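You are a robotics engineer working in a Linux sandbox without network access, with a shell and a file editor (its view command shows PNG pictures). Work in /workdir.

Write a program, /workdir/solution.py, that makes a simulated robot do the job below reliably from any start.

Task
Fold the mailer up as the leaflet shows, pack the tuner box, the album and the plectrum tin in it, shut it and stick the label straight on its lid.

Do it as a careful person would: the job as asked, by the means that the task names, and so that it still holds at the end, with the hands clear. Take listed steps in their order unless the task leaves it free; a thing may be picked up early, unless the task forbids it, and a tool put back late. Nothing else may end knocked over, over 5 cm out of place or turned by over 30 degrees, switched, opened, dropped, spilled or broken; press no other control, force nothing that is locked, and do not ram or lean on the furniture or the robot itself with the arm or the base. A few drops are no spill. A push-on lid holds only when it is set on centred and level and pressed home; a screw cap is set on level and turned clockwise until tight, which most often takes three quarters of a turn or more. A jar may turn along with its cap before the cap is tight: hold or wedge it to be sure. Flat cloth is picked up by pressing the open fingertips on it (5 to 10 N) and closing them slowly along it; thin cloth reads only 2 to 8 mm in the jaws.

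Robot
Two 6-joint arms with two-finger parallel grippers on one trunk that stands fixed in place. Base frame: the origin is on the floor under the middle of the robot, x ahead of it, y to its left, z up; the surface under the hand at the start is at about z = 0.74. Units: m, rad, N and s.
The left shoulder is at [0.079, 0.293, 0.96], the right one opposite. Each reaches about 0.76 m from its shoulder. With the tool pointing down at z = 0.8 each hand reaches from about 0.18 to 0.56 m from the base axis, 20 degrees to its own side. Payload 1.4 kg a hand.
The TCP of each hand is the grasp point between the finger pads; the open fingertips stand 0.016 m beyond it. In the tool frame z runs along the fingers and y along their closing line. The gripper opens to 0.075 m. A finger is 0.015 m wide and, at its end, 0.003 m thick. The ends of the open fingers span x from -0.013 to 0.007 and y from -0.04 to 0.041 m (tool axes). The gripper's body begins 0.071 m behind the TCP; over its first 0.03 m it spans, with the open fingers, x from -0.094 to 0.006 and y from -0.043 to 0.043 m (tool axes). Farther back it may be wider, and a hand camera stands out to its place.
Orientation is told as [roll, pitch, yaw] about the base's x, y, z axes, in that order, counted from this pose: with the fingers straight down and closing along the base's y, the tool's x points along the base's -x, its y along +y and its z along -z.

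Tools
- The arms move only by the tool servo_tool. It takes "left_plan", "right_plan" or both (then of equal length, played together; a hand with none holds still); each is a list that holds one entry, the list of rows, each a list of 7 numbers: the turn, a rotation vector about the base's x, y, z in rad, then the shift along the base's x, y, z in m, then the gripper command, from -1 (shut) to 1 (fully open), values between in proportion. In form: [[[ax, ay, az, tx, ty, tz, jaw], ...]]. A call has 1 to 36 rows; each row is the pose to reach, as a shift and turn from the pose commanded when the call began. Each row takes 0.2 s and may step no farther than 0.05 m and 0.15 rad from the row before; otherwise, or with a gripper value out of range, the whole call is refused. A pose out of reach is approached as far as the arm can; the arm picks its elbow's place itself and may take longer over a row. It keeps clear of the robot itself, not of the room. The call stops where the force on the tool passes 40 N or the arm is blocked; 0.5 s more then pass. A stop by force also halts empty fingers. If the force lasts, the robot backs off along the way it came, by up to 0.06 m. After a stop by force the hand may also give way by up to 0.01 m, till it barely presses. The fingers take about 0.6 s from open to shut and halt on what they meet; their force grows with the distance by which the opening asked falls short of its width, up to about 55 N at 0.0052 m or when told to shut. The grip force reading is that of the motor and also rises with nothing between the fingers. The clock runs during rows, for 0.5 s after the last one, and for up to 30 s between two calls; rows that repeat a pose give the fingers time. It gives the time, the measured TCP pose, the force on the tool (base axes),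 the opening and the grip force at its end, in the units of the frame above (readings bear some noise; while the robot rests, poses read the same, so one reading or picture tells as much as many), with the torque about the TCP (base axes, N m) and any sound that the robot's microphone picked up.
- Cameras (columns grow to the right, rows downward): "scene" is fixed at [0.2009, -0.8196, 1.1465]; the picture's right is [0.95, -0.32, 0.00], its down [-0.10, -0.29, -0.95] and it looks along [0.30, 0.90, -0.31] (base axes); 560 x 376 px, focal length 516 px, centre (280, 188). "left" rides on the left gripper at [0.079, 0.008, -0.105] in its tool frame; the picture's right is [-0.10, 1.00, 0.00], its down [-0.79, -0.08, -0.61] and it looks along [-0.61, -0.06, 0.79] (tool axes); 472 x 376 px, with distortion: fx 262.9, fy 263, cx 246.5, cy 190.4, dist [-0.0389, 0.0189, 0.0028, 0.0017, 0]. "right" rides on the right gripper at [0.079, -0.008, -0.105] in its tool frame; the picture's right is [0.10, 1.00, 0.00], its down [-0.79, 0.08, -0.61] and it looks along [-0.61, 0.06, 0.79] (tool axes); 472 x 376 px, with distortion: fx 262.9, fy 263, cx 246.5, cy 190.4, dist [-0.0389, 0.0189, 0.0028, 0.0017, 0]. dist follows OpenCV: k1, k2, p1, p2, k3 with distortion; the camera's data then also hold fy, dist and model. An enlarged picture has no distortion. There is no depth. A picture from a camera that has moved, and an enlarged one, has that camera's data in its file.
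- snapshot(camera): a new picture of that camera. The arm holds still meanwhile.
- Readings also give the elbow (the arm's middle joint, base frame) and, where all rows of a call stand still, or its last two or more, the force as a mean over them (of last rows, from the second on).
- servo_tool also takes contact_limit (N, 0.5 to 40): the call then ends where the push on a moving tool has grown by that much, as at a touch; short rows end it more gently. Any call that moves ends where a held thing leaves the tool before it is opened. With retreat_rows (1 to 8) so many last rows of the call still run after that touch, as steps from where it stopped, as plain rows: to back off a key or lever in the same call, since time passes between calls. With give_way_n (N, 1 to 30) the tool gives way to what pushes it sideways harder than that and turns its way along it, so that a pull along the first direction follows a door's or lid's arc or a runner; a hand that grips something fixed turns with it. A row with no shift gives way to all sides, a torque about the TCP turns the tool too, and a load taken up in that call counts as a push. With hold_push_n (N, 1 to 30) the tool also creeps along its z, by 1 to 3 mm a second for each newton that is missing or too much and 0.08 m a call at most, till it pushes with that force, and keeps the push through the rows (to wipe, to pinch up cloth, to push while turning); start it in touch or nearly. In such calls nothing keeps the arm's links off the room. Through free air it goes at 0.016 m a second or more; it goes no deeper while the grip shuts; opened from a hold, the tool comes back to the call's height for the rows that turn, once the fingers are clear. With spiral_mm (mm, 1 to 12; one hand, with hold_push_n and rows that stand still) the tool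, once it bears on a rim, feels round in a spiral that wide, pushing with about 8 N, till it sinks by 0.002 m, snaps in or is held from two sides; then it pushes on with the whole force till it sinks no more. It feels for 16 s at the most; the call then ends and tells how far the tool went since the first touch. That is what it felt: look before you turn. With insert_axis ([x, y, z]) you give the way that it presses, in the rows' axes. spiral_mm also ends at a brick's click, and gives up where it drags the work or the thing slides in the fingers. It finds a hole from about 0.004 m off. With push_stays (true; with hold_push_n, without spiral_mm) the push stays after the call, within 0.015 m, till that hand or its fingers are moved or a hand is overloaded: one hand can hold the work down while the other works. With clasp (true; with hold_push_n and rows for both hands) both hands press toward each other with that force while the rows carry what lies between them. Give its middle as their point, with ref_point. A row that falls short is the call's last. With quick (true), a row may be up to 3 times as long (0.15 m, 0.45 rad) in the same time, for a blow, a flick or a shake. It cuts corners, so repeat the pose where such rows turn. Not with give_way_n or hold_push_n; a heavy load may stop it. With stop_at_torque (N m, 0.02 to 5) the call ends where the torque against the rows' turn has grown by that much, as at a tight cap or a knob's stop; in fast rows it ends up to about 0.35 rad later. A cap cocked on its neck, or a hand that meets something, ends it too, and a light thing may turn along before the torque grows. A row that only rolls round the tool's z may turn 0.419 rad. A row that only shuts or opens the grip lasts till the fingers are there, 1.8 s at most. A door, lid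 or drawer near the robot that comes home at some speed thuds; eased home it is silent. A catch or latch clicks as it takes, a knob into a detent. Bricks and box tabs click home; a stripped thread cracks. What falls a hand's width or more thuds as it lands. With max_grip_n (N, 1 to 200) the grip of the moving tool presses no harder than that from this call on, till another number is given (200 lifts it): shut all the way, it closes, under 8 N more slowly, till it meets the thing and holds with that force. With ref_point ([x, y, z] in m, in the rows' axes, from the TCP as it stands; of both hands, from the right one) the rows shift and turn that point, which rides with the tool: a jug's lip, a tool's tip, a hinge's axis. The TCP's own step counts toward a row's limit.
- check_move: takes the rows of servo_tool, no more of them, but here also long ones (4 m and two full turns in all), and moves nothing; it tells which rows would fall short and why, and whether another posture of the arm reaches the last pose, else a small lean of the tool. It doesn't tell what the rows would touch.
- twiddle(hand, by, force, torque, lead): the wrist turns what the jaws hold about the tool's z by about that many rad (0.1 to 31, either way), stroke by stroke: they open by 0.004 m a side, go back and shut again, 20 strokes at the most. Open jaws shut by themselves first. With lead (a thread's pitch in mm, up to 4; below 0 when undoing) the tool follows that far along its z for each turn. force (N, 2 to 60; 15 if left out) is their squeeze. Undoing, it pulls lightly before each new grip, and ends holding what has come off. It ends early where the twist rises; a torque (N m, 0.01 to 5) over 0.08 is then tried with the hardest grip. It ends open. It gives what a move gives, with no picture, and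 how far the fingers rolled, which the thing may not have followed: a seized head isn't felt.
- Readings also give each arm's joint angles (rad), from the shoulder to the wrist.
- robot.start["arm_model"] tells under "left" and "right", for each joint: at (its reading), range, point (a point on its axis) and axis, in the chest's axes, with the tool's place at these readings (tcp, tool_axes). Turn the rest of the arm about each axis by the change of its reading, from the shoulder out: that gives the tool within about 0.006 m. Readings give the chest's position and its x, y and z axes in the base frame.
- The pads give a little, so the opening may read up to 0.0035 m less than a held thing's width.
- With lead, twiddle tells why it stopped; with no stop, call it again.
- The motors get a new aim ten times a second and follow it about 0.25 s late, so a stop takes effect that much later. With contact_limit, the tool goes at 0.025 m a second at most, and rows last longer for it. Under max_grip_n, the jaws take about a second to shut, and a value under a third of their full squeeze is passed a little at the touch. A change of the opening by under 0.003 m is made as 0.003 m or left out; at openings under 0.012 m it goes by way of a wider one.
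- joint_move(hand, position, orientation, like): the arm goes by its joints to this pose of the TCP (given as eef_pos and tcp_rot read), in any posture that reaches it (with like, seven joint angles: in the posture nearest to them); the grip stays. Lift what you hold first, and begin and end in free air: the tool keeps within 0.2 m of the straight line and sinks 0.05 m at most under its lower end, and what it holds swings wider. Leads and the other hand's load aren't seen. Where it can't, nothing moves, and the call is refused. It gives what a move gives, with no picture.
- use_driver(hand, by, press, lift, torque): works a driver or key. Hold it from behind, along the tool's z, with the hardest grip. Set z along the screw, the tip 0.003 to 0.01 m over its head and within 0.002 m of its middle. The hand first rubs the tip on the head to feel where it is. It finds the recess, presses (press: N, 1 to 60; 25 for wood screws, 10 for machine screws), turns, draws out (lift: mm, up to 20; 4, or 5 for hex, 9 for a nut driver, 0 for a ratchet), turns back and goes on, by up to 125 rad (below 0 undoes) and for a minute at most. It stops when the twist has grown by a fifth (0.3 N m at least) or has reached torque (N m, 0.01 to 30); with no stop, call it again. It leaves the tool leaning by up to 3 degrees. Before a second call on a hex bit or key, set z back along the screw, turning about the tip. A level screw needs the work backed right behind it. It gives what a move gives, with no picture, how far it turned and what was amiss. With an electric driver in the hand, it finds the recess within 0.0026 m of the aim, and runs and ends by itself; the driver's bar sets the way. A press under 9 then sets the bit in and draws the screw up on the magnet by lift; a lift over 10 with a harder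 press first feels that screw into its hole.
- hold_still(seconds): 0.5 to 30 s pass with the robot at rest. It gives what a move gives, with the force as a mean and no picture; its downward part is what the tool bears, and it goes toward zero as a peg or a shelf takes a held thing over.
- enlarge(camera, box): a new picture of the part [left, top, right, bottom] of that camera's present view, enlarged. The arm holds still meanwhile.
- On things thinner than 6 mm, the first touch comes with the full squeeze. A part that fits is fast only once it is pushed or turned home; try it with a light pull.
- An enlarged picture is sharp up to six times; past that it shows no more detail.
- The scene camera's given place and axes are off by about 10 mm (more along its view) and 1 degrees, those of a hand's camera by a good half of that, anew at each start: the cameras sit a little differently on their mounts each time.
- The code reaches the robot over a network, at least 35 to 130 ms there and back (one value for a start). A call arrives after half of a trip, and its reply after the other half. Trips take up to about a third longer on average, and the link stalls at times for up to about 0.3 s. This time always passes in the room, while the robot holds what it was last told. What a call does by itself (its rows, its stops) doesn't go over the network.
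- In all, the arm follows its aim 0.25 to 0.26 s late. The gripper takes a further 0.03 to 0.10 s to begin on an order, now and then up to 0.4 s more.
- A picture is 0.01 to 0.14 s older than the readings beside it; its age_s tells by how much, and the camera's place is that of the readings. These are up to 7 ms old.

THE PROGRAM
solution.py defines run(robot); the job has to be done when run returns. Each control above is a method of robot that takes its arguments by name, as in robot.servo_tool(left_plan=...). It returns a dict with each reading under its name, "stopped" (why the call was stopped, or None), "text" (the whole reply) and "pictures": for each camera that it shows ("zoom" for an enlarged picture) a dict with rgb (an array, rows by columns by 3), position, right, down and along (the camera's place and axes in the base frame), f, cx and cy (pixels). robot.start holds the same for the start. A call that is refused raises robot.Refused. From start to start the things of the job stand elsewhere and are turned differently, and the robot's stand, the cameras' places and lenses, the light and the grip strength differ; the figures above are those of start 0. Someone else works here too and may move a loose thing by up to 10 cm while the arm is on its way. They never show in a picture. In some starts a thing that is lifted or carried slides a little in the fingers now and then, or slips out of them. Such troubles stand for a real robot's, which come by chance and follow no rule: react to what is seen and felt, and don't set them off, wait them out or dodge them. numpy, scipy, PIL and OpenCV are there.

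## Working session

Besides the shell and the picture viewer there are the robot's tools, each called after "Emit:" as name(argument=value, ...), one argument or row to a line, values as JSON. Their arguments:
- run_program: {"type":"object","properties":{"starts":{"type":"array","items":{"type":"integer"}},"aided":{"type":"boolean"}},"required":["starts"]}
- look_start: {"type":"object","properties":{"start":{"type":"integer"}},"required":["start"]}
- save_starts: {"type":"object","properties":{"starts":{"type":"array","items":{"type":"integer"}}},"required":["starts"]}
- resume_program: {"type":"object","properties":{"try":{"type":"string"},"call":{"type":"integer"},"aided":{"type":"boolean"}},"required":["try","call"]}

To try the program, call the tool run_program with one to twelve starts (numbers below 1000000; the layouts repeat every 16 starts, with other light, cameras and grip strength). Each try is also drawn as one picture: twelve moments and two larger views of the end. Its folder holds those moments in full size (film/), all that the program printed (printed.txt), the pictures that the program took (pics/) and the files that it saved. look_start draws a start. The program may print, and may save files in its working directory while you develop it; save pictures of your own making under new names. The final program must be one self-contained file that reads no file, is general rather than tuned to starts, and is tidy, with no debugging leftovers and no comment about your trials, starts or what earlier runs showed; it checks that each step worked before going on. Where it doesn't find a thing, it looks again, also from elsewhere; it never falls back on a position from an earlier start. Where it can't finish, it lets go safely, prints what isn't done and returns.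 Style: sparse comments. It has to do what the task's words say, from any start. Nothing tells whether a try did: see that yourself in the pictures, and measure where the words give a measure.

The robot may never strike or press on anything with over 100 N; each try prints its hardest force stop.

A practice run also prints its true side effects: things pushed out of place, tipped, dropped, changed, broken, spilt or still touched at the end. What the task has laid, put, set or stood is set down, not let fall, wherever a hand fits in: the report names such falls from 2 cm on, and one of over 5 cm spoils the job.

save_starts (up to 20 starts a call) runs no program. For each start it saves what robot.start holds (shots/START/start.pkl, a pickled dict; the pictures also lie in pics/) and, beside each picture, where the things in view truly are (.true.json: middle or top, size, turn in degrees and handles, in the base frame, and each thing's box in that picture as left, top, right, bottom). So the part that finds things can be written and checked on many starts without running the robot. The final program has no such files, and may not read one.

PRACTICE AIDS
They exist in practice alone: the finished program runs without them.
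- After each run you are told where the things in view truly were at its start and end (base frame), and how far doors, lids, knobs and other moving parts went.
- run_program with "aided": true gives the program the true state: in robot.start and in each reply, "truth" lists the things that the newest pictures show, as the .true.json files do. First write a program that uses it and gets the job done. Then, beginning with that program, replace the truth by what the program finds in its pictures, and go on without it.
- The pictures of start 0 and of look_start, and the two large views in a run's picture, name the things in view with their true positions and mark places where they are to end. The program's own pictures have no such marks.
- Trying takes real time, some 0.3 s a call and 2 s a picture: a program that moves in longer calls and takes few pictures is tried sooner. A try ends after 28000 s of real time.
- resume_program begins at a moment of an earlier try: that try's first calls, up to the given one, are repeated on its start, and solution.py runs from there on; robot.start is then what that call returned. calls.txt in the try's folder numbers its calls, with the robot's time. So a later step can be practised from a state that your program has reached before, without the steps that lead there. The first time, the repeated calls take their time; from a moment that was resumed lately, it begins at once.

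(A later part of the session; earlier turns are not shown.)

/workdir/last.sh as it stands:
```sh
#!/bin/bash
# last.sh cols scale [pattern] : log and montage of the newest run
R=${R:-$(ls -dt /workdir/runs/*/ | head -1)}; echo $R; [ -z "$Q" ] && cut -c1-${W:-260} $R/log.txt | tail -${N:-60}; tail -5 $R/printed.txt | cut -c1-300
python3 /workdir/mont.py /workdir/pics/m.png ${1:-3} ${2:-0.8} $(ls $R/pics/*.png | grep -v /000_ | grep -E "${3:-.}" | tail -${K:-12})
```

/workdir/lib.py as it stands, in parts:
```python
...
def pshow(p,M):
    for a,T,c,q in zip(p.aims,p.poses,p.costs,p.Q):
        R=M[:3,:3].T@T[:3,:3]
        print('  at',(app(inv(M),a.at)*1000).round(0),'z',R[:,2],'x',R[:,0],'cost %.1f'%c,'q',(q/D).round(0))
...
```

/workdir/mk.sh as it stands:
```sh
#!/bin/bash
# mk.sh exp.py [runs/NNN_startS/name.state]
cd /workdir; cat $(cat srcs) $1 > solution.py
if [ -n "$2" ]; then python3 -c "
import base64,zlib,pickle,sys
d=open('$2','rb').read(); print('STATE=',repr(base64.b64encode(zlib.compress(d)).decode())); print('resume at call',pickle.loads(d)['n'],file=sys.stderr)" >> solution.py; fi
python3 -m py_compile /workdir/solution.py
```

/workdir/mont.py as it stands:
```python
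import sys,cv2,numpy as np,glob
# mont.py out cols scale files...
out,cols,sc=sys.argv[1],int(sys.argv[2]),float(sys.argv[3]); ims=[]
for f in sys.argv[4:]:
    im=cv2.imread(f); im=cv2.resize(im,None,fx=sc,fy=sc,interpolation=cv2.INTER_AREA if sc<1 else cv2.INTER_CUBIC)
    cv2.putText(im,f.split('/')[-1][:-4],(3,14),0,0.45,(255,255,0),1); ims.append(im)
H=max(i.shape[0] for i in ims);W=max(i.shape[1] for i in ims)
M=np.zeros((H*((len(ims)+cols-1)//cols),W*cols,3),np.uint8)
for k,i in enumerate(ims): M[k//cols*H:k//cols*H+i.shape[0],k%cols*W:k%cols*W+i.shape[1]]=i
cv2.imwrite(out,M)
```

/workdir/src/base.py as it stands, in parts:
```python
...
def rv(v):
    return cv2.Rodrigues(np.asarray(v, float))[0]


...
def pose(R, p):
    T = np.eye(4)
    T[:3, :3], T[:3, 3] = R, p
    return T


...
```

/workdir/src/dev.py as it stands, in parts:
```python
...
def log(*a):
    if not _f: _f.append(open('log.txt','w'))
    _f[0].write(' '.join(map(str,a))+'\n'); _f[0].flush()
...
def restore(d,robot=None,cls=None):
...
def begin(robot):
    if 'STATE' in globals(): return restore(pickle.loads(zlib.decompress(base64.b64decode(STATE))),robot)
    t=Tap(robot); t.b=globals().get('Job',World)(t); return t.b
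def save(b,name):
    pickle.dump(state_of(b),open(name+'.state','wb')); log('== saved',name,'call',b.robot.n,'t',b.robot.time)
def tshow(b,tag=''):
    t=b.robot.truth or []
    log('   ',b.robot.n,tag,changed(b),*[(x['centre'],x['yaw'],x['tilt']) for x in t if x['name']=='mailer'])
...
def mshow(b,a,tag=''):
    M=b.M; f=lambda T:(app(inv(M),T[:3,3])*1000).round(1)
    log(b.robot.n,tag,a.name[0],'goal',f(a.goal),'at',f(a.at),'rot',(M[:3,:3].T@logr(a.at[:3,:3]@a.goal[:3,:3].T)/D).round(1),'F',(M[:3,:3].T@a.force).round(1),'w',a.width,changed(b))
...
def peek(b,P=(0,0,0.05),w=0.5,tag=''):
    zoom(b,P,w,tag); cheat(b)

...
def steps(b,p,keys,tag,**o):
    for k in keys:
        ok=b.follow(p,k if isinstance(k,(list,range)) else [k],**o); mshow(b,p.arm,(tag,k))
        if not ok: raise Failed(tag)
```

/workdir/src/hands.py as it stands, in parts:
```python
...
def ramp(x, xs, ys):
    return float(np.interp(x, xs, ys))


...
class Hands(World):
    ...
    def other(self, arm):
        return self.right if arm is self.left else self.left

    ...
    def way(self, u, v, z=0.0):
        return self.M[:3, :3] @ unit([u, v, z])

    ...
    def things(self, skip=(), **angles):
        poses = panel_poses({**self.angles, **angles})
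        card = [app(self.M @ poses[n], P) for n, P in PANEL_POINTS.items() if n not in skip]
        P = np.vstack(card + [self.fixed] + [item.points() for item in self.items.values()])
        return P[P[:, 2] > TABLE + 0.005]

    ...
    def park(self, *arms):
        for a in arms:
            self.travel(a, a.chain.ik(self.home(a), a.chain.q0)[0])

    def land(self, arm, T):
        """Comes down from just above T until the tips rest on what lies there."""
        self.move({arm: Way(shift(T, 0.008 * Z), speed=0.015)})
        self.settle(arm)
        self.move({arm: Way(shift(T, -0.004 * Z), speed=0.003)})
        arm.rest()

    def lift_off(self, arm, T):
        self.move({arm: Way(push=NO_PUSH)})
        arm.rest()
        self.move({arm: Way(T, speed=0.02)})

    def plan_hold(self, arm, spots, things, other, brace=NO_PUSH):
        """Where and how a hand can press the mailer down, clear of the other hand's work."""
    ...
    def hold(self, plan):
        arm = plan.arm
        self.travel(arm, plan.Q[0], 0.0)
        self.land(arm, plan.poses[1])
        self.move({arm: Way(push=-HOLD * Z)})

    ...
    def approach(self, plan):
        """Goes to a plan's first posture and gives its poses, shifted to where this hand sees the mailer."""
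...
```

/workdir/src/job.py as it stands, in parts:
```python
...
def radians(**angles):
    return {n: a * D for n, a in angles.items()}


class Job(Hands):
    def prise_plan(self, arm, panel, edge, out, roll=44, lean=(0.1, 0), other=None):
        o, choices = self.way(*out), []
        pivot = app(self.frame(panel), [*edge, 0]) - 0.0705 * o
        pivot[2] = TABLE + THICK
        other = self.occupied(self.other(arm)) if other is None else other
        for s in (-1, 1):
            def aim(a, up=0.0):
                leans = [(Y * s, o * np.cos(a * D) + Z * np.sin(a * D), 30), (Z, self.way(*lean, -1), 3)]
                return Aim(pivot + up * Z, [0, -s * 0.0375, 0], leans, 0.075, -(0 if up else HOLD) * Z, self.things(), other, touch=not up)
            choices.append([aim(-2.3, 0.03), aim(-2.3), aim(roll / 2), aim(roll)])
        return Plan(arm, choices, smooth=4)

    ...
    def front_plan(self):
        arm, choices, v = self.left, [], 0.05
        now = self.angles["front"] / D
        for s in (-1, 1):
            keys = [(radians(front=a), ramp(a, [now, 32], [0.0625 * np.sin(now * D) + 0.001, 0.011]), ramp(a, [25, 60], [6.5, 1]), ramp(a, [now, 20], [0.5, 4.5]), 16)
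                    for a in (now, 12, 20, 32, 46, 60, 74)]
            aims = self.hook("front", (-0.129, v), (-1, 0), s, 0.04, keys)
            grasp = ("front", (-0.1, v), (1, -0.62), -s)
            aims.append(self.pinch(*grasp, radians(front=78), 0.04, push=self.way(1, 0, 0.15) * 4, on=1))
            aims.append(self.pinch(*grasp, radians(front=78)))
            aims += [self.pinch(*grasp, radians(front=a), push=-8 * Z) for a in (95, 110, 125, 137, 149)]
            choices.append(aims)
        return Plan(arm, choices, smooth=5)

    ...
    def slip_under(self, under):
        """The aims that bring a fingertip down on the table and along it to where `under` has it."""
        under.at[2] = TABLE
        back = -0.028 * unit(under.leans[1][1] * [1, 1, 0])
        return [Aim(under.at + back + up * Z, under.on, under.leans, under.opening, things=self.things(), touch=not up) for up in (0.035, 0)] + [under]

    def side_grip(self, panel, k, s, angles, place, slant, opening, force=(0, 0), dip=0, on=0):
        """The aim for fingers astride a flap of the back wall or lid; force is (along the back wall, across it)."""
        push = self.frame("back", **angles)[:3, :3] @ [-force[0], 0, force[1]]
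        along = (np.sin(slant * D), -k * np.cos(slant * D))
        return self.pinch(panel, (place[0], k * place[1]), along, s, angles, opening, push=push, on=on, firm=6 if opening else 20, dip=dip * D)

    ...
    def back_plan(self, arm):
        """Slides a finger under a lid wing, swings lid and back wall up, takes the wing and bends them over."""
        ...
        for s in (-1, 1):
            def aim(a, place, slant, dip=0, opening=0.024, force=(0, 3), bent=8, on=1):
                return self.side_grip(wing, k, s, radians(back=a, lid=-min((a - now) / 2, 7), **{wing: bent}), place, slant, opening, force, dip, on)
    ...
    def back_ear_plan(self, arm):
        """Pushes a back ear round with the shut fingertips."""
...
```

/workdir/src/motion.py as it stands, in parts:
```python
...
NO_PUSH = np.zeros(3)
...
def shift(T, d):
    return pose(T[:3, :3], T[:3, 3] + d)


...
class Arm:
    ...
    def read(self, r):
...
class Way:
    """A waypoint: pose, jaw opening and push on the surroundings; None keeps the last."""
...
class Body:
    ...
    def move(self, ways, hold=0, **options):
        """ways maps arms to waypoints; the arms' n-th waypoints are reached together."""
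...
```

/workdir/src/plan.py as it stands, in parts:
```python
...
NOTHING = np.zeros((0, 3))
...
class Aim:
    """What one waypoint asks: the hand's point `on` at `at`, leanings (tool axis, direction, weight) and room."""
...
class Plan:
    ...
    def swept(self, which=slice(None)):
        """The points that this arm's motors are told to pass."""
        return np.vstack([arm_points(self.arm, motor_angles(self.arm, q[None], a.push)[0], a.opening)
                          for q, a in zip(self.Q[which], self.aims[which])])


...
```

Emit:
resume_program(
  try="035_start3",
  call=122,
  aided=true,
)

```text
start 3: the program crashed; ended at 342 s after 79 calls; force stops 0; side effects: none; picture: runs/038_start3/film.png
truly, at the start (base frame, m): mailer middle [0.364, -0.008, 0.741], turned -90.0 degrees; tuner box middle [0.432, 0.293, 0.749], turned 22.0 degrees; mailer inside top [0.368, -0.008, 0.743], turned -90.0 degrees; album middle [0.573, 0.24, 0.748], turned 86.0 degrees; plectrum tin middle [0.256, 0.31, 0.748], turned -111.0 degrees; label middle [0.484, -0.266, 0.815], turned -97.0 degrees; mailer front wall middle [0.266, -0.007, 0.741], turned to 0.0 degrees (shut 90.0, open 0.0); mailer right front ear middle [0.266, -0.142, 0.741], turned to -0.0 degrees (shut 90.0, open 0.0); mailer left inner wall middle [0.365, 0.201, 0.741], turned to 0.0 degrees (shut 90.0, open 0.0); mailer right outer wall middle [0.362, -0.148, 0.741], turned to 0.0 degrees (shut 90.0, open 0.0); mailer left wall top middle [0.365, 0.167, 0.741], turned to 0.0 degrees (shut 90.0, open 0.0); mailer right wall top middle [0.362, -0.183, 0.741], turned to 0.0 degrees (shut 90.0, open 0.0); mailer left outer wall middle [0.365, 0.132, 0.741], turned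 to 0.0 degrees (shut 90.0, open 0.0); mailer left front ear middle [0.268, 0.128, 0.741], turned to -0.0 degrees (shut 90.0, open 0.0); mailer right inner wall middle [0.362, -0.217, 0.741], turned to 0.0 degrees (shut 90.0, open 0.0); mailer back wall middle [0.462, -0.009, 0.741], turned to -0.0 degrees (shut 90.0, open 0.0)
truly, at the end (base frame, m): mailer middle [0.263, -0.011, 0.741], turned -89.0 degrees; tuner box middle [0.432, 0.293, 0.749], turned 22.0 degrees; mailer inside top [0.267, -0.011, 0.743], turned -89.0 degrees; album middle [0.573, 0.24, 0.748], turned 86.0 degrees; plectrum tin middle [0.256, 0.31, 0.748], turned -111.0 degrees; label middle [0.484, -0.266, 0.815], turned -97.0 degrees; mailer left lid wing middle [0.391, 0.113, 0.845], turned to -1.2 degrees (shut 90.0, open 0.0); mailer left back ear middle [0.343, 0.124, 0.769], turned to 22.9 degrees (shut 90.0, open 0.0); mailer tuck flap middle [0.414, -0.007, 0.934], turned to -0.0 degrees (shut 90.0, open 0.0); mailer lid middle [0.394, -0.008, 0.843], turned to 39.3 degrees (shut 90.0, open 0.0); mailer right lid wing middle [0.397, -0.128, 0.845], turned to 0.6 degrees (shut 90.0, open 0.0); mailer left wall top middle [0.258, 0.164, 0.742], turned to -0.1 degrees (shut 90.0, open 0.0); mailer left inner wall middle [0.258, 0.198, 0.742], turned to -0.0 degrees (shut 90.0, open 0.0); mailer left outer wall middle [0.259, 0.129, 0.742], turned to 0.1 degrees (shut 90.0, open 0.0); mailer back wall middle [0.354, -0.009, 0.761], turned to 37.7 degrees (shut 90.0, open 0.0); mailer left front ear middle [0.219, 0.095, 0.775], turned to 86.9 degrees (shut 90.0, open 0.0)
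truly, parts that move: mailer front wall turns from 90 (shut) to 0 (open) degrees: 0 at the start, 0 to 82.8 on the way, 82.7 at the end; mailer right front ear turns from 90 (shut) to 0 (open) degrees: -0 at the start, -0 to 88.4 on the way, 87.9 at the end; mailer left inner wall turns from 90 (shut) to 0 (open) degrees: 0 at the start, -0.1 to 0 on the way, -0 at the end; mailer right outer wall turns from 90 (shut) to 0 (open) degrees: 0 at the start, 0 to 0.8 on the way, 0.8 at the end; mailer left wall top turns from 90 (shut) to 0 (open) degrees: 0 at the start, -0.1 to 0 on the way, -0.1 at the end; mailer right wall top turns from 90 (shut) to 0 (open) degrees: 0 at the start, 0 to 0 on the way, 0 at the end; mailer left outer wall turns from 90 (shut) to 0 (open) degrees: 0 at the start, 0 to 1.9 on the way, 0.1 at the end; mailer left front ear turns from 90 (shut) to 0 (open) degrees: -0 at the start, -0 to 87.3 on the way, 86.9 at the end
Traceback (most recent call last):
  File "solution.py", line 1357, in run
    b.move({L:Way(opening=0.035,push=NO_PUSH)},hold=3); b.move({L:Way(shift(L.goal,-0.07*L.goal[:3,2]))}); peek(b); save(b,'back'); assert b.angles['back']>1.2
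                                                                                                                                           ^^^^^^^^^^^^^^^^^^^^
AssertionError
```

```bash
cd /workdir && N=90 W=230 K=12 ./last.sh 3 0.8 zoom | grep -v travel
```

```text
/workdir/runs/038_start3/
   sight left 0.74 [-0.3  0.3 -1.3]
133 down l goal [ 84.8 136.   -4.7] at [ 87.3 133.7  -2.5] rot [-0.4 -0.4 -0.4] F [ 2.7  2.3 20.4] w 0.0745 {'fear_l': 87.3, 'front': 82.8}
134 shut l goal [ 84.8 136.   -4.7] at [ 87.6 132.3  -2.7] rot [-0.6 -0.4 -0.2] F [ 2.3  2.7 20.7] w 0.067 {}
135 roll l goal [ 87.9 123.3  21.1] at [ 87.  119.8  23.1] rot [ 0.2  0.5 -0.4] F [-0.2  1.8 21. ] w 0.0587 {'bear_l': 51.7}
    138  {'bear_l': 21.2} ([0.347, -0.013, 0.742], -94.0, 0)
== saved ear call 138 t 245.1
[0. 0. 1. 1. 3. 4. 1. 2. 2. 1. 1. 0. 0. 0. 1. 9.] 2.6716608115374907
   sight left 0.81 [-3.3  3.5 -3.4]
== saved held call 149 t 267.4
154 land l goal [ 95.1 165.5   4.5] at [ 95.1 165.5   4.5] rot [-0.6  0.2 -0.2] F [-1.7  1.9  4.3] w 0.0238 {'bear_l': 17.3, 'fear_r': 88.0}
155 in l goal [102.3 138.7   3.5] at [103.2 140.8   4.7] rot [ 0.6 -0.2  0.7] F [-3.   0.7  2.3] w 0.0238 {}
    156  {} ([0.347, -0.013, 0.741], -94.0, 0)
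157 ('grasp', 3) l goal [104.5 123.1  13. ] at [101.8 124.7   7.3] rot [0.7 1.4 0.9] F [ 3.3  0.4 -2.3] w 0.0158 {'bear_l': 31.3}
158 ('grasp', 4) l goal [104.4 123.   13. ] at [101.8 120.   13. ] rot [-0.4  0.6 -0.2] F [ 2.4  1.7 -0.8] w 0.0022 {'bear_l': 44.3, 'back': 1.5}
160 ('start', 5) l goal [101.2 123.1  20. ] at [ 98.  120.3  18.2] rot [-0.6  1.6  0.4] F [ 3.5 -1.7 -5.1] w 0.0022 {'back': 10.0}
161 ('start', 6) l goal [ 94.8 123.1  28.6] at [ 92.1 120.2  26.6] rot [-0.7  1.9  1.1] F [ 4.2 -1.2 -6.1] w 0.0022 {'back': 22.5}
162 ('start', 7) l goal [ 86.6 123.1  35.5] at [ 84.5 122.4  31.7] rot [-2.   3.9  3.2] F [ 6.2 -3.5 -8.4] w 0.0022 {'back': 30.3}
    163  {} ([0.345, -0.012, 0.741], -93.0, 0)
164 ('start', 8) l goal [ 99.6 123.   22.6] at [ 93.  123.6  21.8] rot [-0.6  1.3 -0.3] F [-2.5  2.   1.8] w 0.0022 {'back': 15.4}
    167  {'bear_l': 23.1, 'back': 9.2} ([0.345, -0.012, 0.741], -93.0, 0)
== saved started call 167 t 285.4
   sight left 0.66 [-5.6  3.2 -1.7]
175 land l goal [143.3 141.1   9.8] at [143.3 141.1   9.8] rot [-0.4 -0.6 -0.7] F [-6.2  2.2  7. ] w 0.0238 {}
176 in l goal [166.7 122.7   8.8] at [168.5 128.    9.8] rot [-0.1  0.4  1. ] F [-4.3  3.3  3.9] w 0.0241 {}
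    177  {} ([0.345, -0.012, 0.741], -93.0, 0)
178 ('lift', 3) l goal [165.8 122.6  23.5] at [162.5 123.   23.1] rot [-0.4  0.3 -0.2] F [ 0.6  1.1 -3.2] w 0.0245 {'wing_l': 2.7, 'back': 11.4}
179 ('lift', 4) l goal [162.7 120.1  37.2] at [157.8 121.1  35. ] rot [0.1 1.3 0.1] F [-2.1  1.9  0.5] w 0.0245 {'wing_l': 6.8, 'back': 16.9}
180 ('lift', 5) l goal [152.4 117.7  61.3] at [145.4 118.3  55.4] rot [-0.3  2.4  0.2] F [-2.8  0.4 -1.6] w 0.0245 {'wing_l': 13.7, 'back': 26.6, 'lid': 1.5}
181 ('lift', [6, 7]) l goal [118.4 113.6  97.1] at [111.  116.3  85.8] rot [0.4 3.2 0.9] F [ 4.   1.5 -5.1] w 0.0245 {'wing_l': 11.6, 'back': 53.1, 'lid': 3.1}
182 ('lift', [8, 9]) l goal [ 70.3 111.1 112.2] at [ 62.2 113.  103.2] rot [0.8 2.5 0.7] F [ 4.4 -0.  -2.9] w 0.0245 {'wing_l': 8.3, 'back': 83.7}
    183  {} ([0.345, -0.012, 0.741], -93.0, 0)
184 ('grasp', 10) l goal [ 80.9 112.8 109.3] at [ 82.1 116.4  98.8] rot [-0.   0.7  0.4] F [1.1 0.8 3.5] w 0.0022 {'wing_l': 5.2, 'back': 78.9, 'lid': -2.5}
    189  {'wing_l': 0.1, 'lid': 5.0, 'back': 67.6} ([0.32, -0.019, 0.743], -88.0, 1)
== saved up call 189 t 317.9
190 ('over', 11) l goal [ 87.7 113.9 110.8] at [ 67.2 119.3  98.2] rot [1.3 6.5 0.9] F [ 2.1 -0.   3.5] w 0.0022 {'wing_l': -4.3, 'lid': 9.4, 'back': 74.3}
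191 ('over', 12) l goal [ 60.2 116.3 105.2] at [ 45.1 122.1  99.5] rot [0.7 5.6 1.4] F [0.1 1.7 6.6] w 0.0022 {'wing_l': -8.3, 'outer_l': 1.9, 'lid': 14.6, 'back': 84.8}
192 ('over', 13) l goal [ 38.2 118.2  94.9] at [ 32.1 120.1  96.7] rot [-0.5  2.3  0.4] F [1.3 2.2 5.6] w 0.0022 {'wing_l': -2.4, 'outer_l': 0.8, 'lid': 30.7}
193 ('over', 14) l goal [ 21.7 119.5  82.6] at [ 31.6 119.6  91.2] rot [-1.3 -2.   0.6] F [0.3 1.5 8.2] w 0.0022 {'wing_l': -6.2, 'lid': 53.2, 'back': 77.6}
194 ('over', 15) l goal [  9.  120.6  68.9] at [ 31.9 119.2  85.9] rot [-1.3 -5.5  1.2] F [0.2 2.  7.3] w 0.0022 {'wing_l': -9.9, 'lid': 70.7, 'back': 72.1}
    195  {} ([0.28, -0.006, 0.741], -98.0, 0)
    196  {'lid': 72.0} ([0.28, -0.006, 0.741], -98.0, 0)
197 ('back', [14, 13, 12]) l goal [ 80.5 117.7 105.2] at [ 67.9 122.   87.2] rot [2.  3.8 0.9] F [-1.4 -1.6  1.7] w 0.0022 {'wing_l': -7.1, 'lid': 53.5, 'back': 48.1}
198 ('back', 11) l goal [108.  120.1 110.8] at [ 87.7 124.5  86.3] rot [2.5 5.3 0.4] F [-1.2 -0.4  1.6] w 0.0022 {'wing_l': -2.6, 'lid': 46.2, 'back': 39.1}
    201  {'wing_l': -1.2, 'lid': 39.3, 'back': 37.7} ([0.263, -0.011, 0.741], -89.0, 0)
== saved back call 201 t 342.0
  File "solution.py", line 1357, in run
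    b.move({L:Way(opening=0.035,push=NO_PUSH)},hold=3); b.move({L:Way(shift(L.goal,-0.07*L.goal[:3,2]))}); peek(b); save(b,'back'); assert b.angles['back']>1.2
                                                                                                                                           ^^^^^^^^^^^^^^^^^^^^
AssertionError
```

View /workdir/pics/m.png

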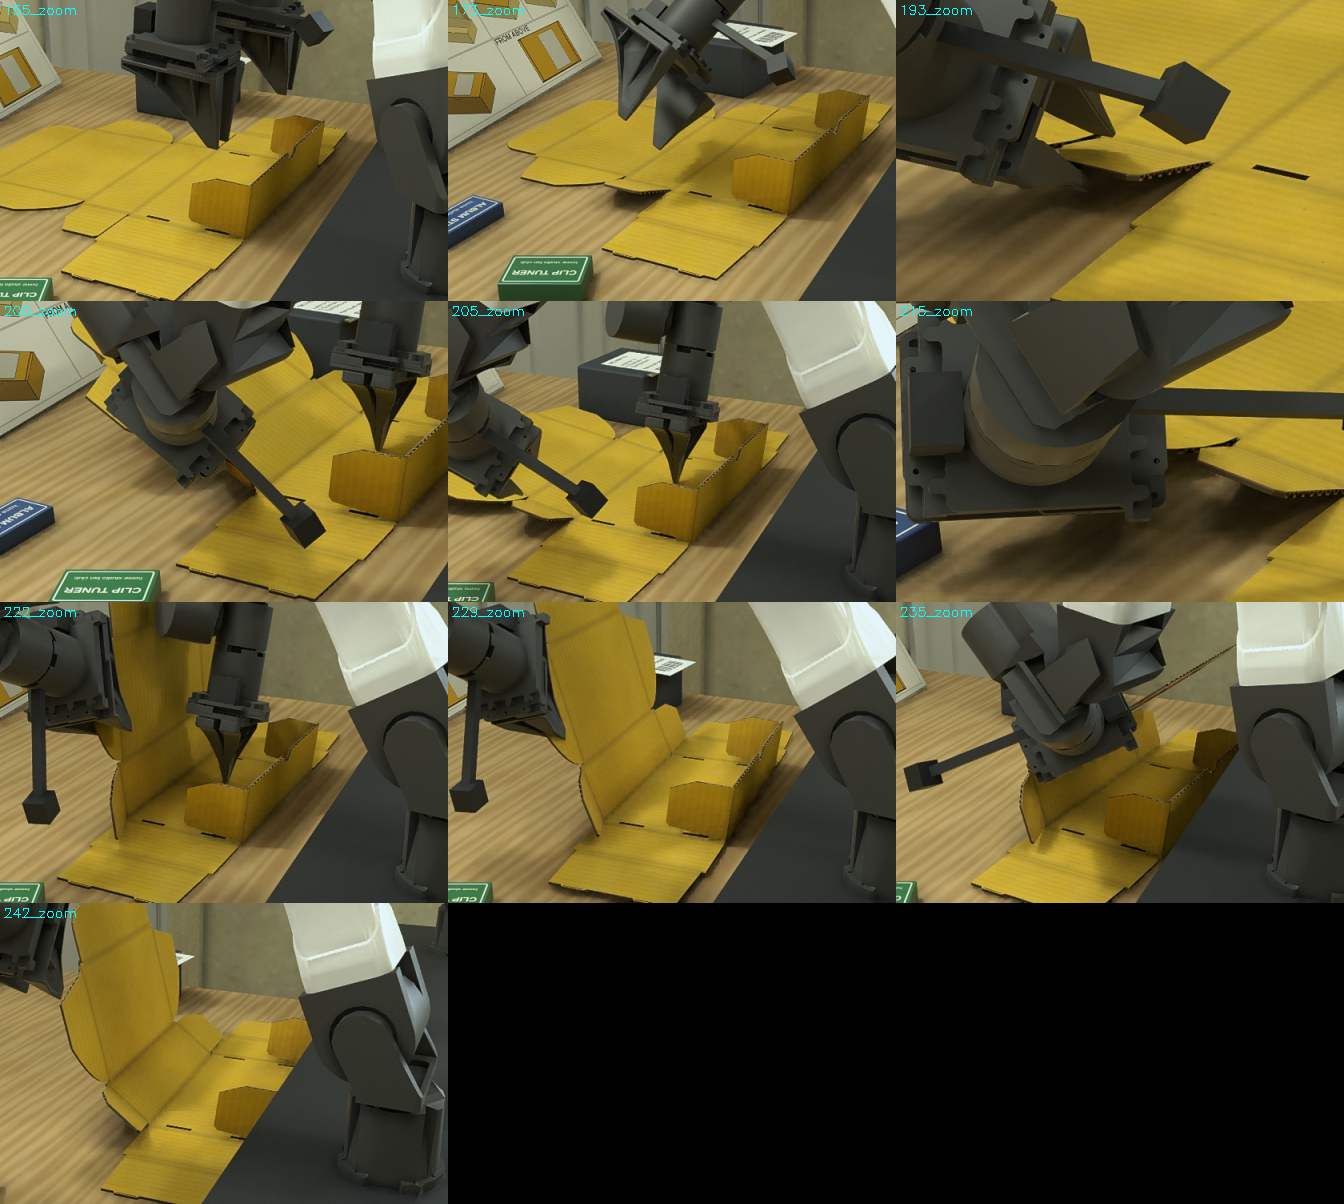

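```bash
cd /workdir
python3 - <<'E'
s=open('src/job.py').read()
a=s.index("            def aim(a, place, slant, dip=0"); b=s.index("            choices.append(aims)",a)
s=s[:a]+'''            def aim(a, place, slant, dip=0, opening=0.024, force=(0, 2.5), bent=8, on=1):
                return self.side_grip(wing, k, s, radians(back=a, lid=2, **{wing: bent}), place, slant, opening, force, dip, on)
            aims = self.slip_under(aim(now, (0.168, 0.125), 45, 38, force=(0, 0), bent=0))
            aims += [aim(*key) for key in ((now + 5, (0.17, 0.124), 45, 30), (now + 12, (0.172, 0.121), 42, 20), (34, (0.175, 0.118), 30, 10),
                                           (48, (0.176, 0.116), 10, 3), (65, (0.176, 0.116), -15), (85, (0.176, 0.118), -32), (105, (0.176, 0.118), -32))]
            aims += [aim(a, (0.176, 0.118), -32, 0, 0.0, (ramp(a, [105, 145], [7, 3]), 2.2), ramp(a, [105, 145], [3, -12]), 0) for a in (105, 118, 130, 138, 144)]
            aims.append(aim(90, (0.176, 0.118), -32, 0, 0.0, (0, 0), 0, 0))
'''+s[b:]
open('src/job.py','w').write(s)
E
cat > exp/e27.py <<'E'
def run(robot):
    b=begin(robot); L,R=b.left,b.right
    p=b.back_plan(L); log(np.round(p.costs))
    th=np.vstack([b.things(back=a*D) for a in (10,45,70,90,108)])
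    h=b.plan_hold(R,[(-0.01,-0.02),(-0.02,-0.04),(-0.03,-0.02)],th,p.swept(slice(0,11)),b.way(1,0)*2); log(h.cost,h.choice)
    b.lift_off(R,shift(R.goal,0.03*Z))
    P=b.approach(p); b.hold(h)
    b.land(L,P[1]); mshow(b,L,'land')
    T=P[2].copy(); T[2,3]=L.at[2,3]-0.001
    b.move({L:Way(T,speed=0.005)}); mshow(b,L,'in')
    steps(b,p,[[3,4,5],[6,7],[8,9]],'lift',speed=0.008); peek(b); assert b.angles['back']>1.5
    steps(b,p,[10],'grasp'); b.move({L:Way()},hold=3)
    b.lift_off(R,h.poses[0]); b.park(R); peek(b); save(b,'up')
    steps(b,p,[11,12,13,14],'over',speed=0.008); peek(b,(0,0,0.05),0.5)
    b.robot.hold_still(seconds=10); tshow(b)
    steps(b,p,[[13,12,11],15],'back',speed=0.01,loaded=False)
    b.move({L:Way(opening=0.035,push=NO_PUSH)},hold=3); b.move({L:Way(shift(L.goal,-0.07*L.goal[:3,2]))}); peek(b); save(b,'back'); assert b.angles['back']>1.2
    for a in (L,R):
        k=a.side; p=b.back_ear_plan(a); o=b.other(a); b.park(a)
        h=b.plan_hold(o,[(0.0,-k*0.05),(0.0,-k*0.08)],b.things(),p.swept(),b.way(0,k)*1); log(np.round(p.costs),h.cost,h.choice)
        b.approach(p); b.hold(h); n=len(p.Q)
        steps(b,p,[1,2,range(3,n-4),range(n-4,n)],'ear',speed=0.008); peek(b,(0.05,k*0.05,0.03),0.4)
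        b.robot.hold_still(seconds=3); tshow(b)
        steps(b,p,[range(n-2,n-6,-1)],'off',loaded=False); b.move({a:Way(shift(a.goal,-0.06*a.goal[:3,2]))}); b.lift_off(o,h.poses[0]); b.park(o,a); peek(b); save(b,'bear%d'%k)
E
./mk.sh exp/e27.py runs/038_start3/started.state
```

```text
resume at call 167
```

Emit:
resume_program(
  try="038_start3",
  call=167,
  aided=true,
)

```text
start 3: the program ran to its end; ended at 453 s after 87 calls; force stops 0; side effects: none; picture: runs/039_start3/film.png
truly, at the start (base frame, m): mailer middle [0.364, -0.008, 0.741], turned -90.0 degrees; tuner box middle [0.432, 0.293, 0.749], turned 22.0 degrees; mailer inside top [0.368, -0.008, 0.743], turned -90.0 degrees; album middle [0.573, 0.24, 0.748], turned 86.0 degrees; plectrum tin middle [0.256, 0.31, 0.748], turned -111.0 degrees; label middle [0.484, -0.266, 0.815], turned -97.0 degrees; mailer front wall middle [0.266, -0.007, 0.741], turned to 0.0 degrees (shut 90.0, open 0.0); mailer right front ear middle [0.266, -0.142, 0.741], turned to -0.0 degrees (shut 90.0, open 0.0); mailer left inner wall middle [0.365, 0.201, 0.741], turned to 0.0 degrees (shut 90.0, open 0.0); mailer right outer wall middle [0.362, -0.148, 0.741], turned to 0.0 degrees (shut 90.0, open 0.0); mailer left wall top middle [0.365, 0.167, 0.741], turned to 0.0 degrees (shut 90.0, open 0.0); mailer right wall top middle [0.362, -0.183, 0.741], turned to 0.0 degrees (shut 90.0, open 0.0); mailer left outer wall middle [0.365, 0.132, 0.741], turned to 0.0 degrees (shut 90.0, open 0.0); mailer left front ear middle [0.268, 0.128, 0.741], turned to -0.0 degrees (shut 90.0, open 0.0); mailer right inner wall middle [0.362, -0.217, 0.741], turned to 0.0 degrees (shut 90.0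, open 0.0); mailer back wall middle [0.462, -0.009, 0.741], turned to -0.0 degrees (shut 90.0, open 0.0)
truly, at the end (base frame, m): mailer middle [0.332, -0.025, 0.741], turned -103.0 degrees; tuner box middle [0.432, 0.293, 0.749], turned 22.0 degrees; mailer inside top [0.336, -0.026, 0.743], turned -103.0 degrees; album middle [0.573, 0.24, 0.748], turned 86.0 degrees; plectrum tin middle [0.256, 0.31, 0.748], turned -111.0 degrees; label middle [0.484, -0.266, 0.815], turned -97.0 degrees; mailer right lid wing middle [0.447, -0.174, 0.842], turned to 0.5 degrees (shut 90.0, open 0.0); mailer right back ear middle [0.377, -0.141, 0.784], turned to 92.2 degrees (shut 90.0, open 0.0); mailer right inner wall middle [0.287, -0.229, 0.742], turned to 0.0 degrees (shut 90.0, open 0.0); mailer right wall top middle [0.294, -0.195, 0.742], turned to 0.0 degrees (shut 90.0, open 0.0); mailer left inner wall middle [0.378, 0.179, 0.742], turned to 0.1 degrees (shut 90.0, open 0.0); mailer right outer wall middle [0.302, -0.161, 0.742], turned to 0.1 degrees (shut 90.0, open 0.0); label feeder middle [0.51, -0.269, 0.777], turned -97.0 degrees; mailer right front ear middle [0.265, -0.118, 0.778], turned to 87.8 degrees (shut 90.0, open 0.0); mailer left front ear middle [0.312, 0.098, 0.778], turned to 69.6 degrees (shut 90.0, open 0.0); mailer left wall top middle [0.371, 0.146, 0.742], turned to 0.6 degrees (shut 90.0, open 0.0)
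truly, parts that move: mailer front wall turns from 90 (shut) to 0 (open) degrees: 0 at the start, 0 to 82.8 on the way, 75.5 at the end; mailer right front ear turns from 90 (shut) to 0 (open) degrees: -0 at the start, -0 to 88.4 on the way, 87.8 at the end; mailer left inner wall turns from 90 (shut) to 0 (open) degrees: 0 at the start, -0.1 to 0.1 on the way, 0.1 at the end; mailer right outer wall turns from 90 (shut) to 0 (open) degrees: 0 at the start, 0 to 0.6 on the way, 0.1 at the end; mailer left wall top turns from 90 (shut) to 0 (open) degrees: 0 at the start, -0.1 to 3.1 on the way, 0.6 at the end; mailer right wall top turns from 90 (shut) to 0 (open) degrees: 0 at the start, 0 to 0 on the way, 0 at the end; mailer left outer wall turns from 90 (shut) to 0 (open) degrees: 0 at the start, -4 to 1 on the way, 0 at the end; mailer left front ear turns from 90 (shut) to 0 (open) degrees: -0 at the start, -0 to 87.5 on the way, 69.6 at the end
```

```bash
cd /workdir && N=90 W=230 K=9 ./last.sh 3 0.8 zoom | grep -v travel
```

```text
/workdir/runs/039_start3/
[ 0.  0.  0.  1.  3.  5.  3.  3.  3.  1.  0.  0.  5. 13. 23.  3.]
11.304917167141488 1
   sight left 0.23 [ 11.8   1.6 -10.2]
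184 land l goal [150.8 138.3  10.2] at [150.8 138.3  10.2] rot [ 0.  -0.8 -0.4] F [-4.6  2.4  5.5] w 0.0238 {'bear_l': 23.0, 'front': 82.8, 'fear_r': 88.0, 'back': 8.0}
185 in l goal [172.4 119.8   9.2] at [174.  123.   10.4] rot [0.2 0.2 1. ] F [-3.1  2.6  3.1] w 0.0241 {'fear_l': 87.0}
186 ('lift', [3, 4, 5]) l goal [150.9 114.8  71.7] at [142.6 111.8  63.1] rot [0.  3.1 0.3] F [-0.9 -1.2 -4.4] w 0.0245 {'wing_l': 15.2, 'back': 31.5, 'lid': 2.3}
187 ('lift', [6, 7]) l goal [ 99.4 113.6 106.6] at [ 94.9 114.6  98.2] rot [0.5 2.7 0.7] F [ 4.7  0.1 -4.1] w 0.0245 {'wing_l': 11.2, 'back': 64.8, 'lid': 3.4}
188 ('lift', [8, 9]) l goal [ 23.8 116.7 103.2] at [ 26.  118.7 102.5] rot [ 0.1 -0.3  0.6] F [ 5.5 -1.  -1.6] w 0.0245 {'wing_l': 13.0, 'back': 98.6, 'outer_l': -1.7, 'top_l': 1.4}
    189  {} ([0.346, -0.013, 0.742], -93.0, 0)
190 ('grasp', 10) l goal [ 34.5 118.9 106.5] at [ 38.8 123.5 104.7] rot [0.5 0.5 1.4] F [-0.1  2.3  7.8] w 0.0022 {'wing_l': 3.7, 'back': 95.7, 'outer_l': -0.3}
    195  {'bear_l': 21.9, 'lid': 12.5, 'tuck': -1.3} ([0.345, -0.012, 0.742], -92.0, 0)
== saved up call 195 t 331.9
196 ('over', 11) l goal [ 16.3 117.7  97.7] at [ 22.  122.2 102.8] rot [ 0.2 -1.   1.4] F [1.2 0.3 7. ] w 0.0022 {'wing_l': 0.3, 'outer_l': -4.0, 'top_l': 3.1, 'lid': 17.9, 'back': 103.9}
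197 ('over', 12) l goal [ -1.2 117.9  85.9] at [ 17.9 122.5  96.7] rot [ 0.1 -4.2  2. ] F [0.  1.7 8.3] w 0.0022 {'wing_l': -5.4, 'outer_l': -2.2, 'top_l': 2.1, 'lid': 35.6, 'back': 100.2}
198 ('over', 13) l goal [-11.5 118.   76.2] at [ 10.6 119.6  93. ] rot [-0.7 -5.6  1.6] F [0.4 1.5 8.6] w 0.0022 {'wing_l': -7.3, 'lid': 43.9}
199 ('over', 14) l goal [-18.3 118.   68.2] at [  4.  116.5  89.2] rot [-1.2 -7.4  0.5] F [-0.1 -1.4  9.5] w 0.0022 {'wing_l': -8.9, 'bear_l': 20.9, 'lid': 49.2}
    200  {} ([0.317, -0.012, 0.742], -102.0, 0)
    201  {'bear_l': 18.9} ([0.316, -0.012, 0.742], -102.0, 0)
202 ('back', [13, 12, 11]) l goal [ 23.  124.6  97.7] at [ 23.  122.6 100.7] rot [-0.4 -0.9 -0.5] F [ 0.6 -0.5 -2.4] w 0.0022 {'wing_l': -0.4, 'outer_l': 0.0, 'top_l': 1.1, 'lid': 37.5, 'back': 83.9}
203 ('back', 15) l goal [ 72.9 132.5 110.9] at [ 74.  133.3 107.4] rot [ 0.7 -0.5  0.3] F [-2.  -1.   0.3] w 0.0022 {'wing_l': 2.2, 'lid': 28.7, 'outer_l': 1.0, 'back': 63.6}
    206  {'lid': 26.6} ([0.315, -0.015, 0.741], -92.0, 0)
== saved back call 206 t 354.3
[ 0.  0.  0.  0.  0.  2. 14. 57. 56. 92.] 262.4825137172316 0
   sight left 0.44 [-0.2  2.8 -2. ]
218 ('ear', 1) l goal [ 66.1 153.2  33.5] at [ 64.6 153.4  35.9] rot [-0.9  0.5  0.6] F [-3.8  2.1  0.8] w 0.0 {'back': 46.2}
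219 ('ear', 2) l goal [ 53.1 148.7  31.1] at [ 41.  146.8  28.3] rot [-0.4  2.7 -0. ] F [ 1.1  1.1 -1.6] w 0.0 {}
220 ('ear', range(3, 6)) l goal [ 22.9 124.8  25.5] at [ 20.7 122.   27.4] rot [-0.6  0.6 -0.1] F [-1.5 -0.6  0.1] w 0.0 {}
221 ('ear', range(6, 10)) l goal [37.8 73.6 27.8] at [42.7 73.3 29.3] rot [-0.3 -0.5  1.1] F [ 3.  -1.2 -0.1] w 0.0 {'outer_l': 0.0, 'bear_l': 14.8, 'back': 41.9}
    222  {} ([0.332, -0.026, 0.741], -103.0, 0)
    223  {} ([0.332, -0.026, 0.741], -103.0, 0)
224 ('off', range(8, 4, -1)) l goal [-20.4 133.7  25.5] at [-25.3 131.6  24.6] rot [-0.2  1.5  0.3] F [ 1.9  1.  -1.9] w 0.0 {'fear_l': 46.0, 'front': 75.7, 'back': 38.6}
    230  {'fear_l': 69.6} ([0.332, -0.026, 0.741], -103.0, 0)
== saved bear1 call 230 t 406.6
[ 8. 30.  6.  3.  1.  1.  1.  1.  1.  1.  1.] 2.292525214398741 1
   sight right 0.49 [ 3.7  1.7 -3.5]
242 ('ear', 1) r goal [ 107.7 -143.9    6.2] at [ 116.  -158.9   13.9] rot [-0.4 -0.7 -3.9] F [-12.4 -14.2  24. ] w 0.0 {'bear_r': -2.7}
243 ('ear', 2) r goal [  98.6 -143.5   16. ] at [ 109.5 -157.9   18.3] rot [-3.1 -2.  -2.6] F [ 0.3 -5.6  0.4] w 0.0 {'bear_r': 3.5}
244 ('ear', range(3, 7)) r goal [  69.2 -119.4   48.7] at [  64.6 -115.    50.8] rot [1.1 0.7 0.4] F [ 2.2  0.4 -1.7] w 0.0 {'bear_r': 76.5}
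245 ('ear', range(7, 11)) r goal [ 79.1 -68.1  37.7] at [ 80.6 -69.4  35.5] rot [-0.2 -0.3 -0.4] F [-1.8 -2.7  1.2] w 0.0 {'bear_r': 160.3, 'back': 42.6, 'lid': 20.5}
    246  {} ([0.332, -0.025, 0.741], -103.0, 0)
    247  {} ([0.332, -0.025, 0.741], -103.0, 0)
248 ('off', range(9, 5, -1)) r goal [  69.4 -120.4   48.7] at [  67.2 -123.3   46.6] rot [-0.9  0.4 -0.3] F [ 1.8  0.8 -1. ] w 0.0 {'bear_r': 92.2}
    254  {} ([0.332, -0.025, 0.741], -103.0, 0)
== saved bear-1 call 254 t 453.2
```

View /workdir/pics/m.png

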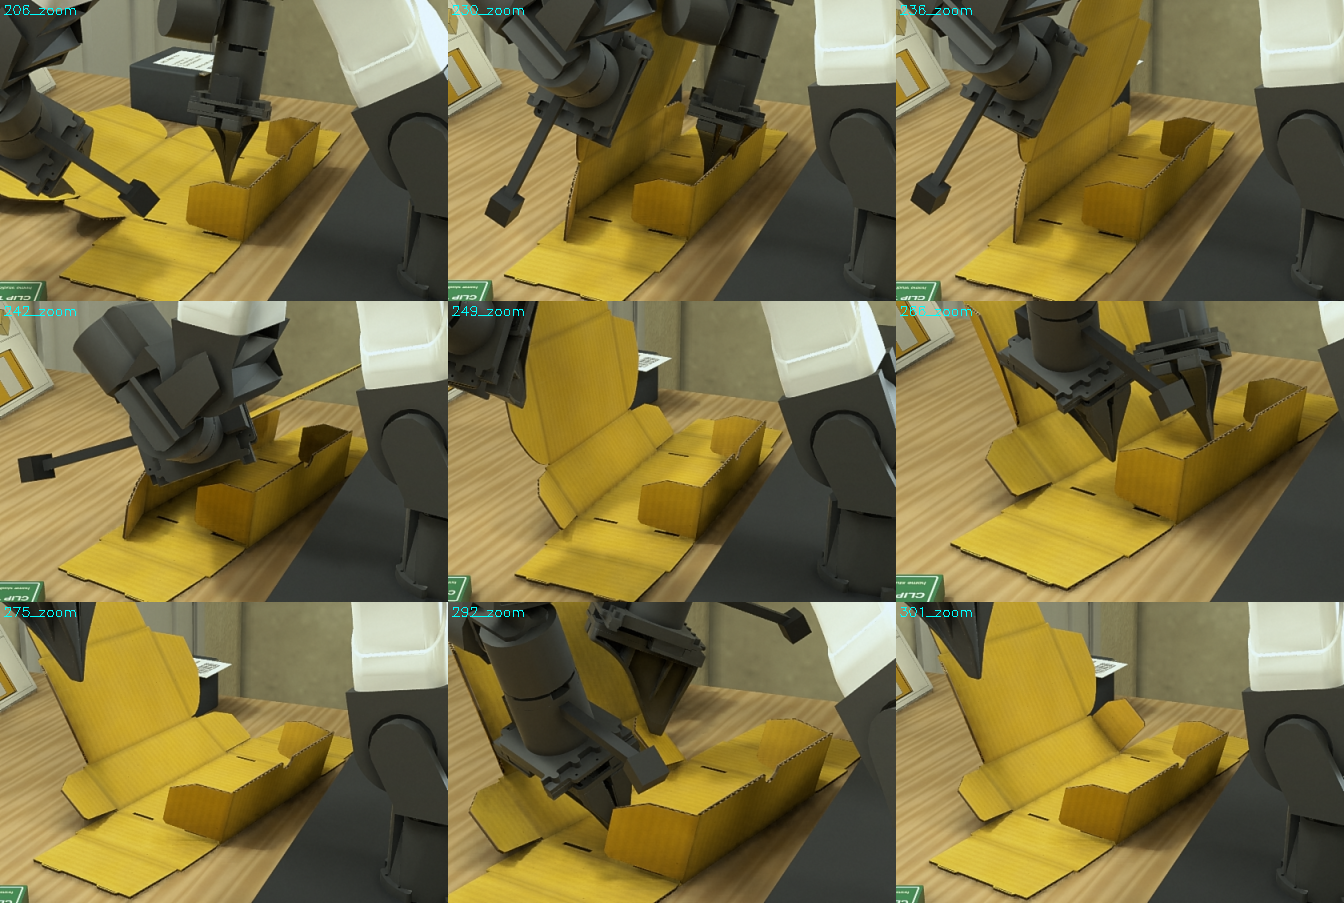

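```bash
cd /workdir
python3 - <<'E'
s=open('src/job.py').read()
s=s.replace("""leans = [(Y * s, o * np.cos(a * D) + Z * np.sin(a * D), 30), (Z, self.way(*lean, -1), 3)]
                return Aim(pivot""","""leans = [(Y * s, o * np.cos(a * D) + Z * np.sin(a * D), 30), (Z, self.way(*lean, -1), 3), (X, 0.0, 15)]
                return Aim(pivot""")
s=s.replace("roll=44, lean=(0.1, 0), other=None","roll=44, lean=(0, 0), other=None")
open('src/job.py','w').write(s)
E
cat > t1.py <<'E'
from lib import *
b=restore(pickle.load(open('runs/035_start3/fears.state','rb'))); L,R=b.left,b.right
M0=b.M.copy(); print(M0)
for dx,dy,yaw in ((0,0,0),(-0.035,0,3),(-0.035,0.04,3),(-0.02,0.04,13)):
    b.M=shift(M0@pose(rv(Z*yaw*D),[0,0,0]),[dx,dy,0]); print(dx,dy,yaw)
    pshow(b.prise_plan(L,'wing_l',(0.193,0.15),(0,1),38,other=NOTHING),b.M)
E
python3 t1.py
```

```text
[[ 1.    0.08  0.    0.33]
 [-0.08  1.    0.   -0.01]
 [ 0.    0.    1.    0.74]
 [ 0.    0.    0.    1.  ]]
0 0 0
  at [193.  79.  33.] z [ 0.22 -0.06 -0.97] x [-0.98 -0.02 -0.22] cost 12.0 q [23. 62. 54. 51. 91. 19.]
  at [193.  79.   3.] z [ 0.2  -0.05 -0.98] x [-0.98 -0.02 -0.2 ] cost 10.1 q [23. 66. 53. 49. 91. 19.]
  at [193.  79.   3.] z [ 0.34  0.27 -0.9 ] x [-0.94  0.12 -0.32] cost 26.9 q [ 31.  66.  52.  50. 113.  19.]
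  at [193.  79.   3.] z [ 0.5   0.5  -0.71] x [-0.87  0.34 -0.37] cost 39.8 q [ 38.  68.  52.  47. 134.  15.]
-0.035 0 3
  at [193.  80.  33.] z [ 0.06 -0.05 -1.  ] x [-1.   -0.01 -0.06] cost 0.9 q [22. 62. 55. 59. 89. 21.]
  at [193.  80.   3.] z [ 0.04 -0.04 -1.  ] x [-1.   -0.01 -0.04] cost 0.5 q [22. 66. 54. 57. 89. 21.]
  at [193.  80.   3.] z [ 0.2   0.29 -0.93] x [-0.98  0.07 -0.19] cost 10.6 q [ 30.  65.  53.  59. 111.  26.]
  at [193.  80.   3.] z [ 0.4   0.53 -0.75] x [-0.92  0.27 -0.3 ] cost 27.8 q [ 38.  68.  53.  59. 131.  26.]
-0.035 0.04 3
  at [193.  80.  33.] z [ 0.01 -0.04 -1.  ] x [-1.   -0.   -0.01] cost 0.0 q [18. 62. 55. 62. 88. 16.]
  at [193.  80.   3.] z [-0.   -0.03 -1.  ] x [-1. -0.  0.] cost 0.1 q [18. 65. 55. 59. 88. 16.]
  at [193.  80.   3.] z [ 0.12  0.31 -0.94] x [-0.99  0.04 -0.12] cost 4.5 q [ 26.  65.  54.  62. 109.  23.]
  at [193.  80.   3.] z [ 0.3   0.56 -0.78] x [-0.95  0.2  -0.22] cost 17.1 q [ 33.  67.  53.  63. 129.  25.]
-0.02 0.04 13
  at [193.  79.  33.] z [-0.01 -0.04 -1.  ] x [-1.    0.    0.01] cost 0.0 q [14. 57. 64. 58. 88. 22.]
  at [193.  79.   3.] z [-0.03 -0.03 -1.  ] x [-1.    0.    0.03] cost 0.3 q [14. 62. 63. 57. 88. 22.]
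  at [193.  79.   3.] z [ 0.09  0.31 -0.95] x [-1.    0.03 -0.08] cost 2.6 q [ 21.  65.  54.  66. 108.  29.]
  at [193.  79.   3.] z [ 0.29  0.55 -0.78] x [-0.96  0.2  -0.22] cost 17.5 q [ 29.  67.  53.  67. 128.  33.]
```

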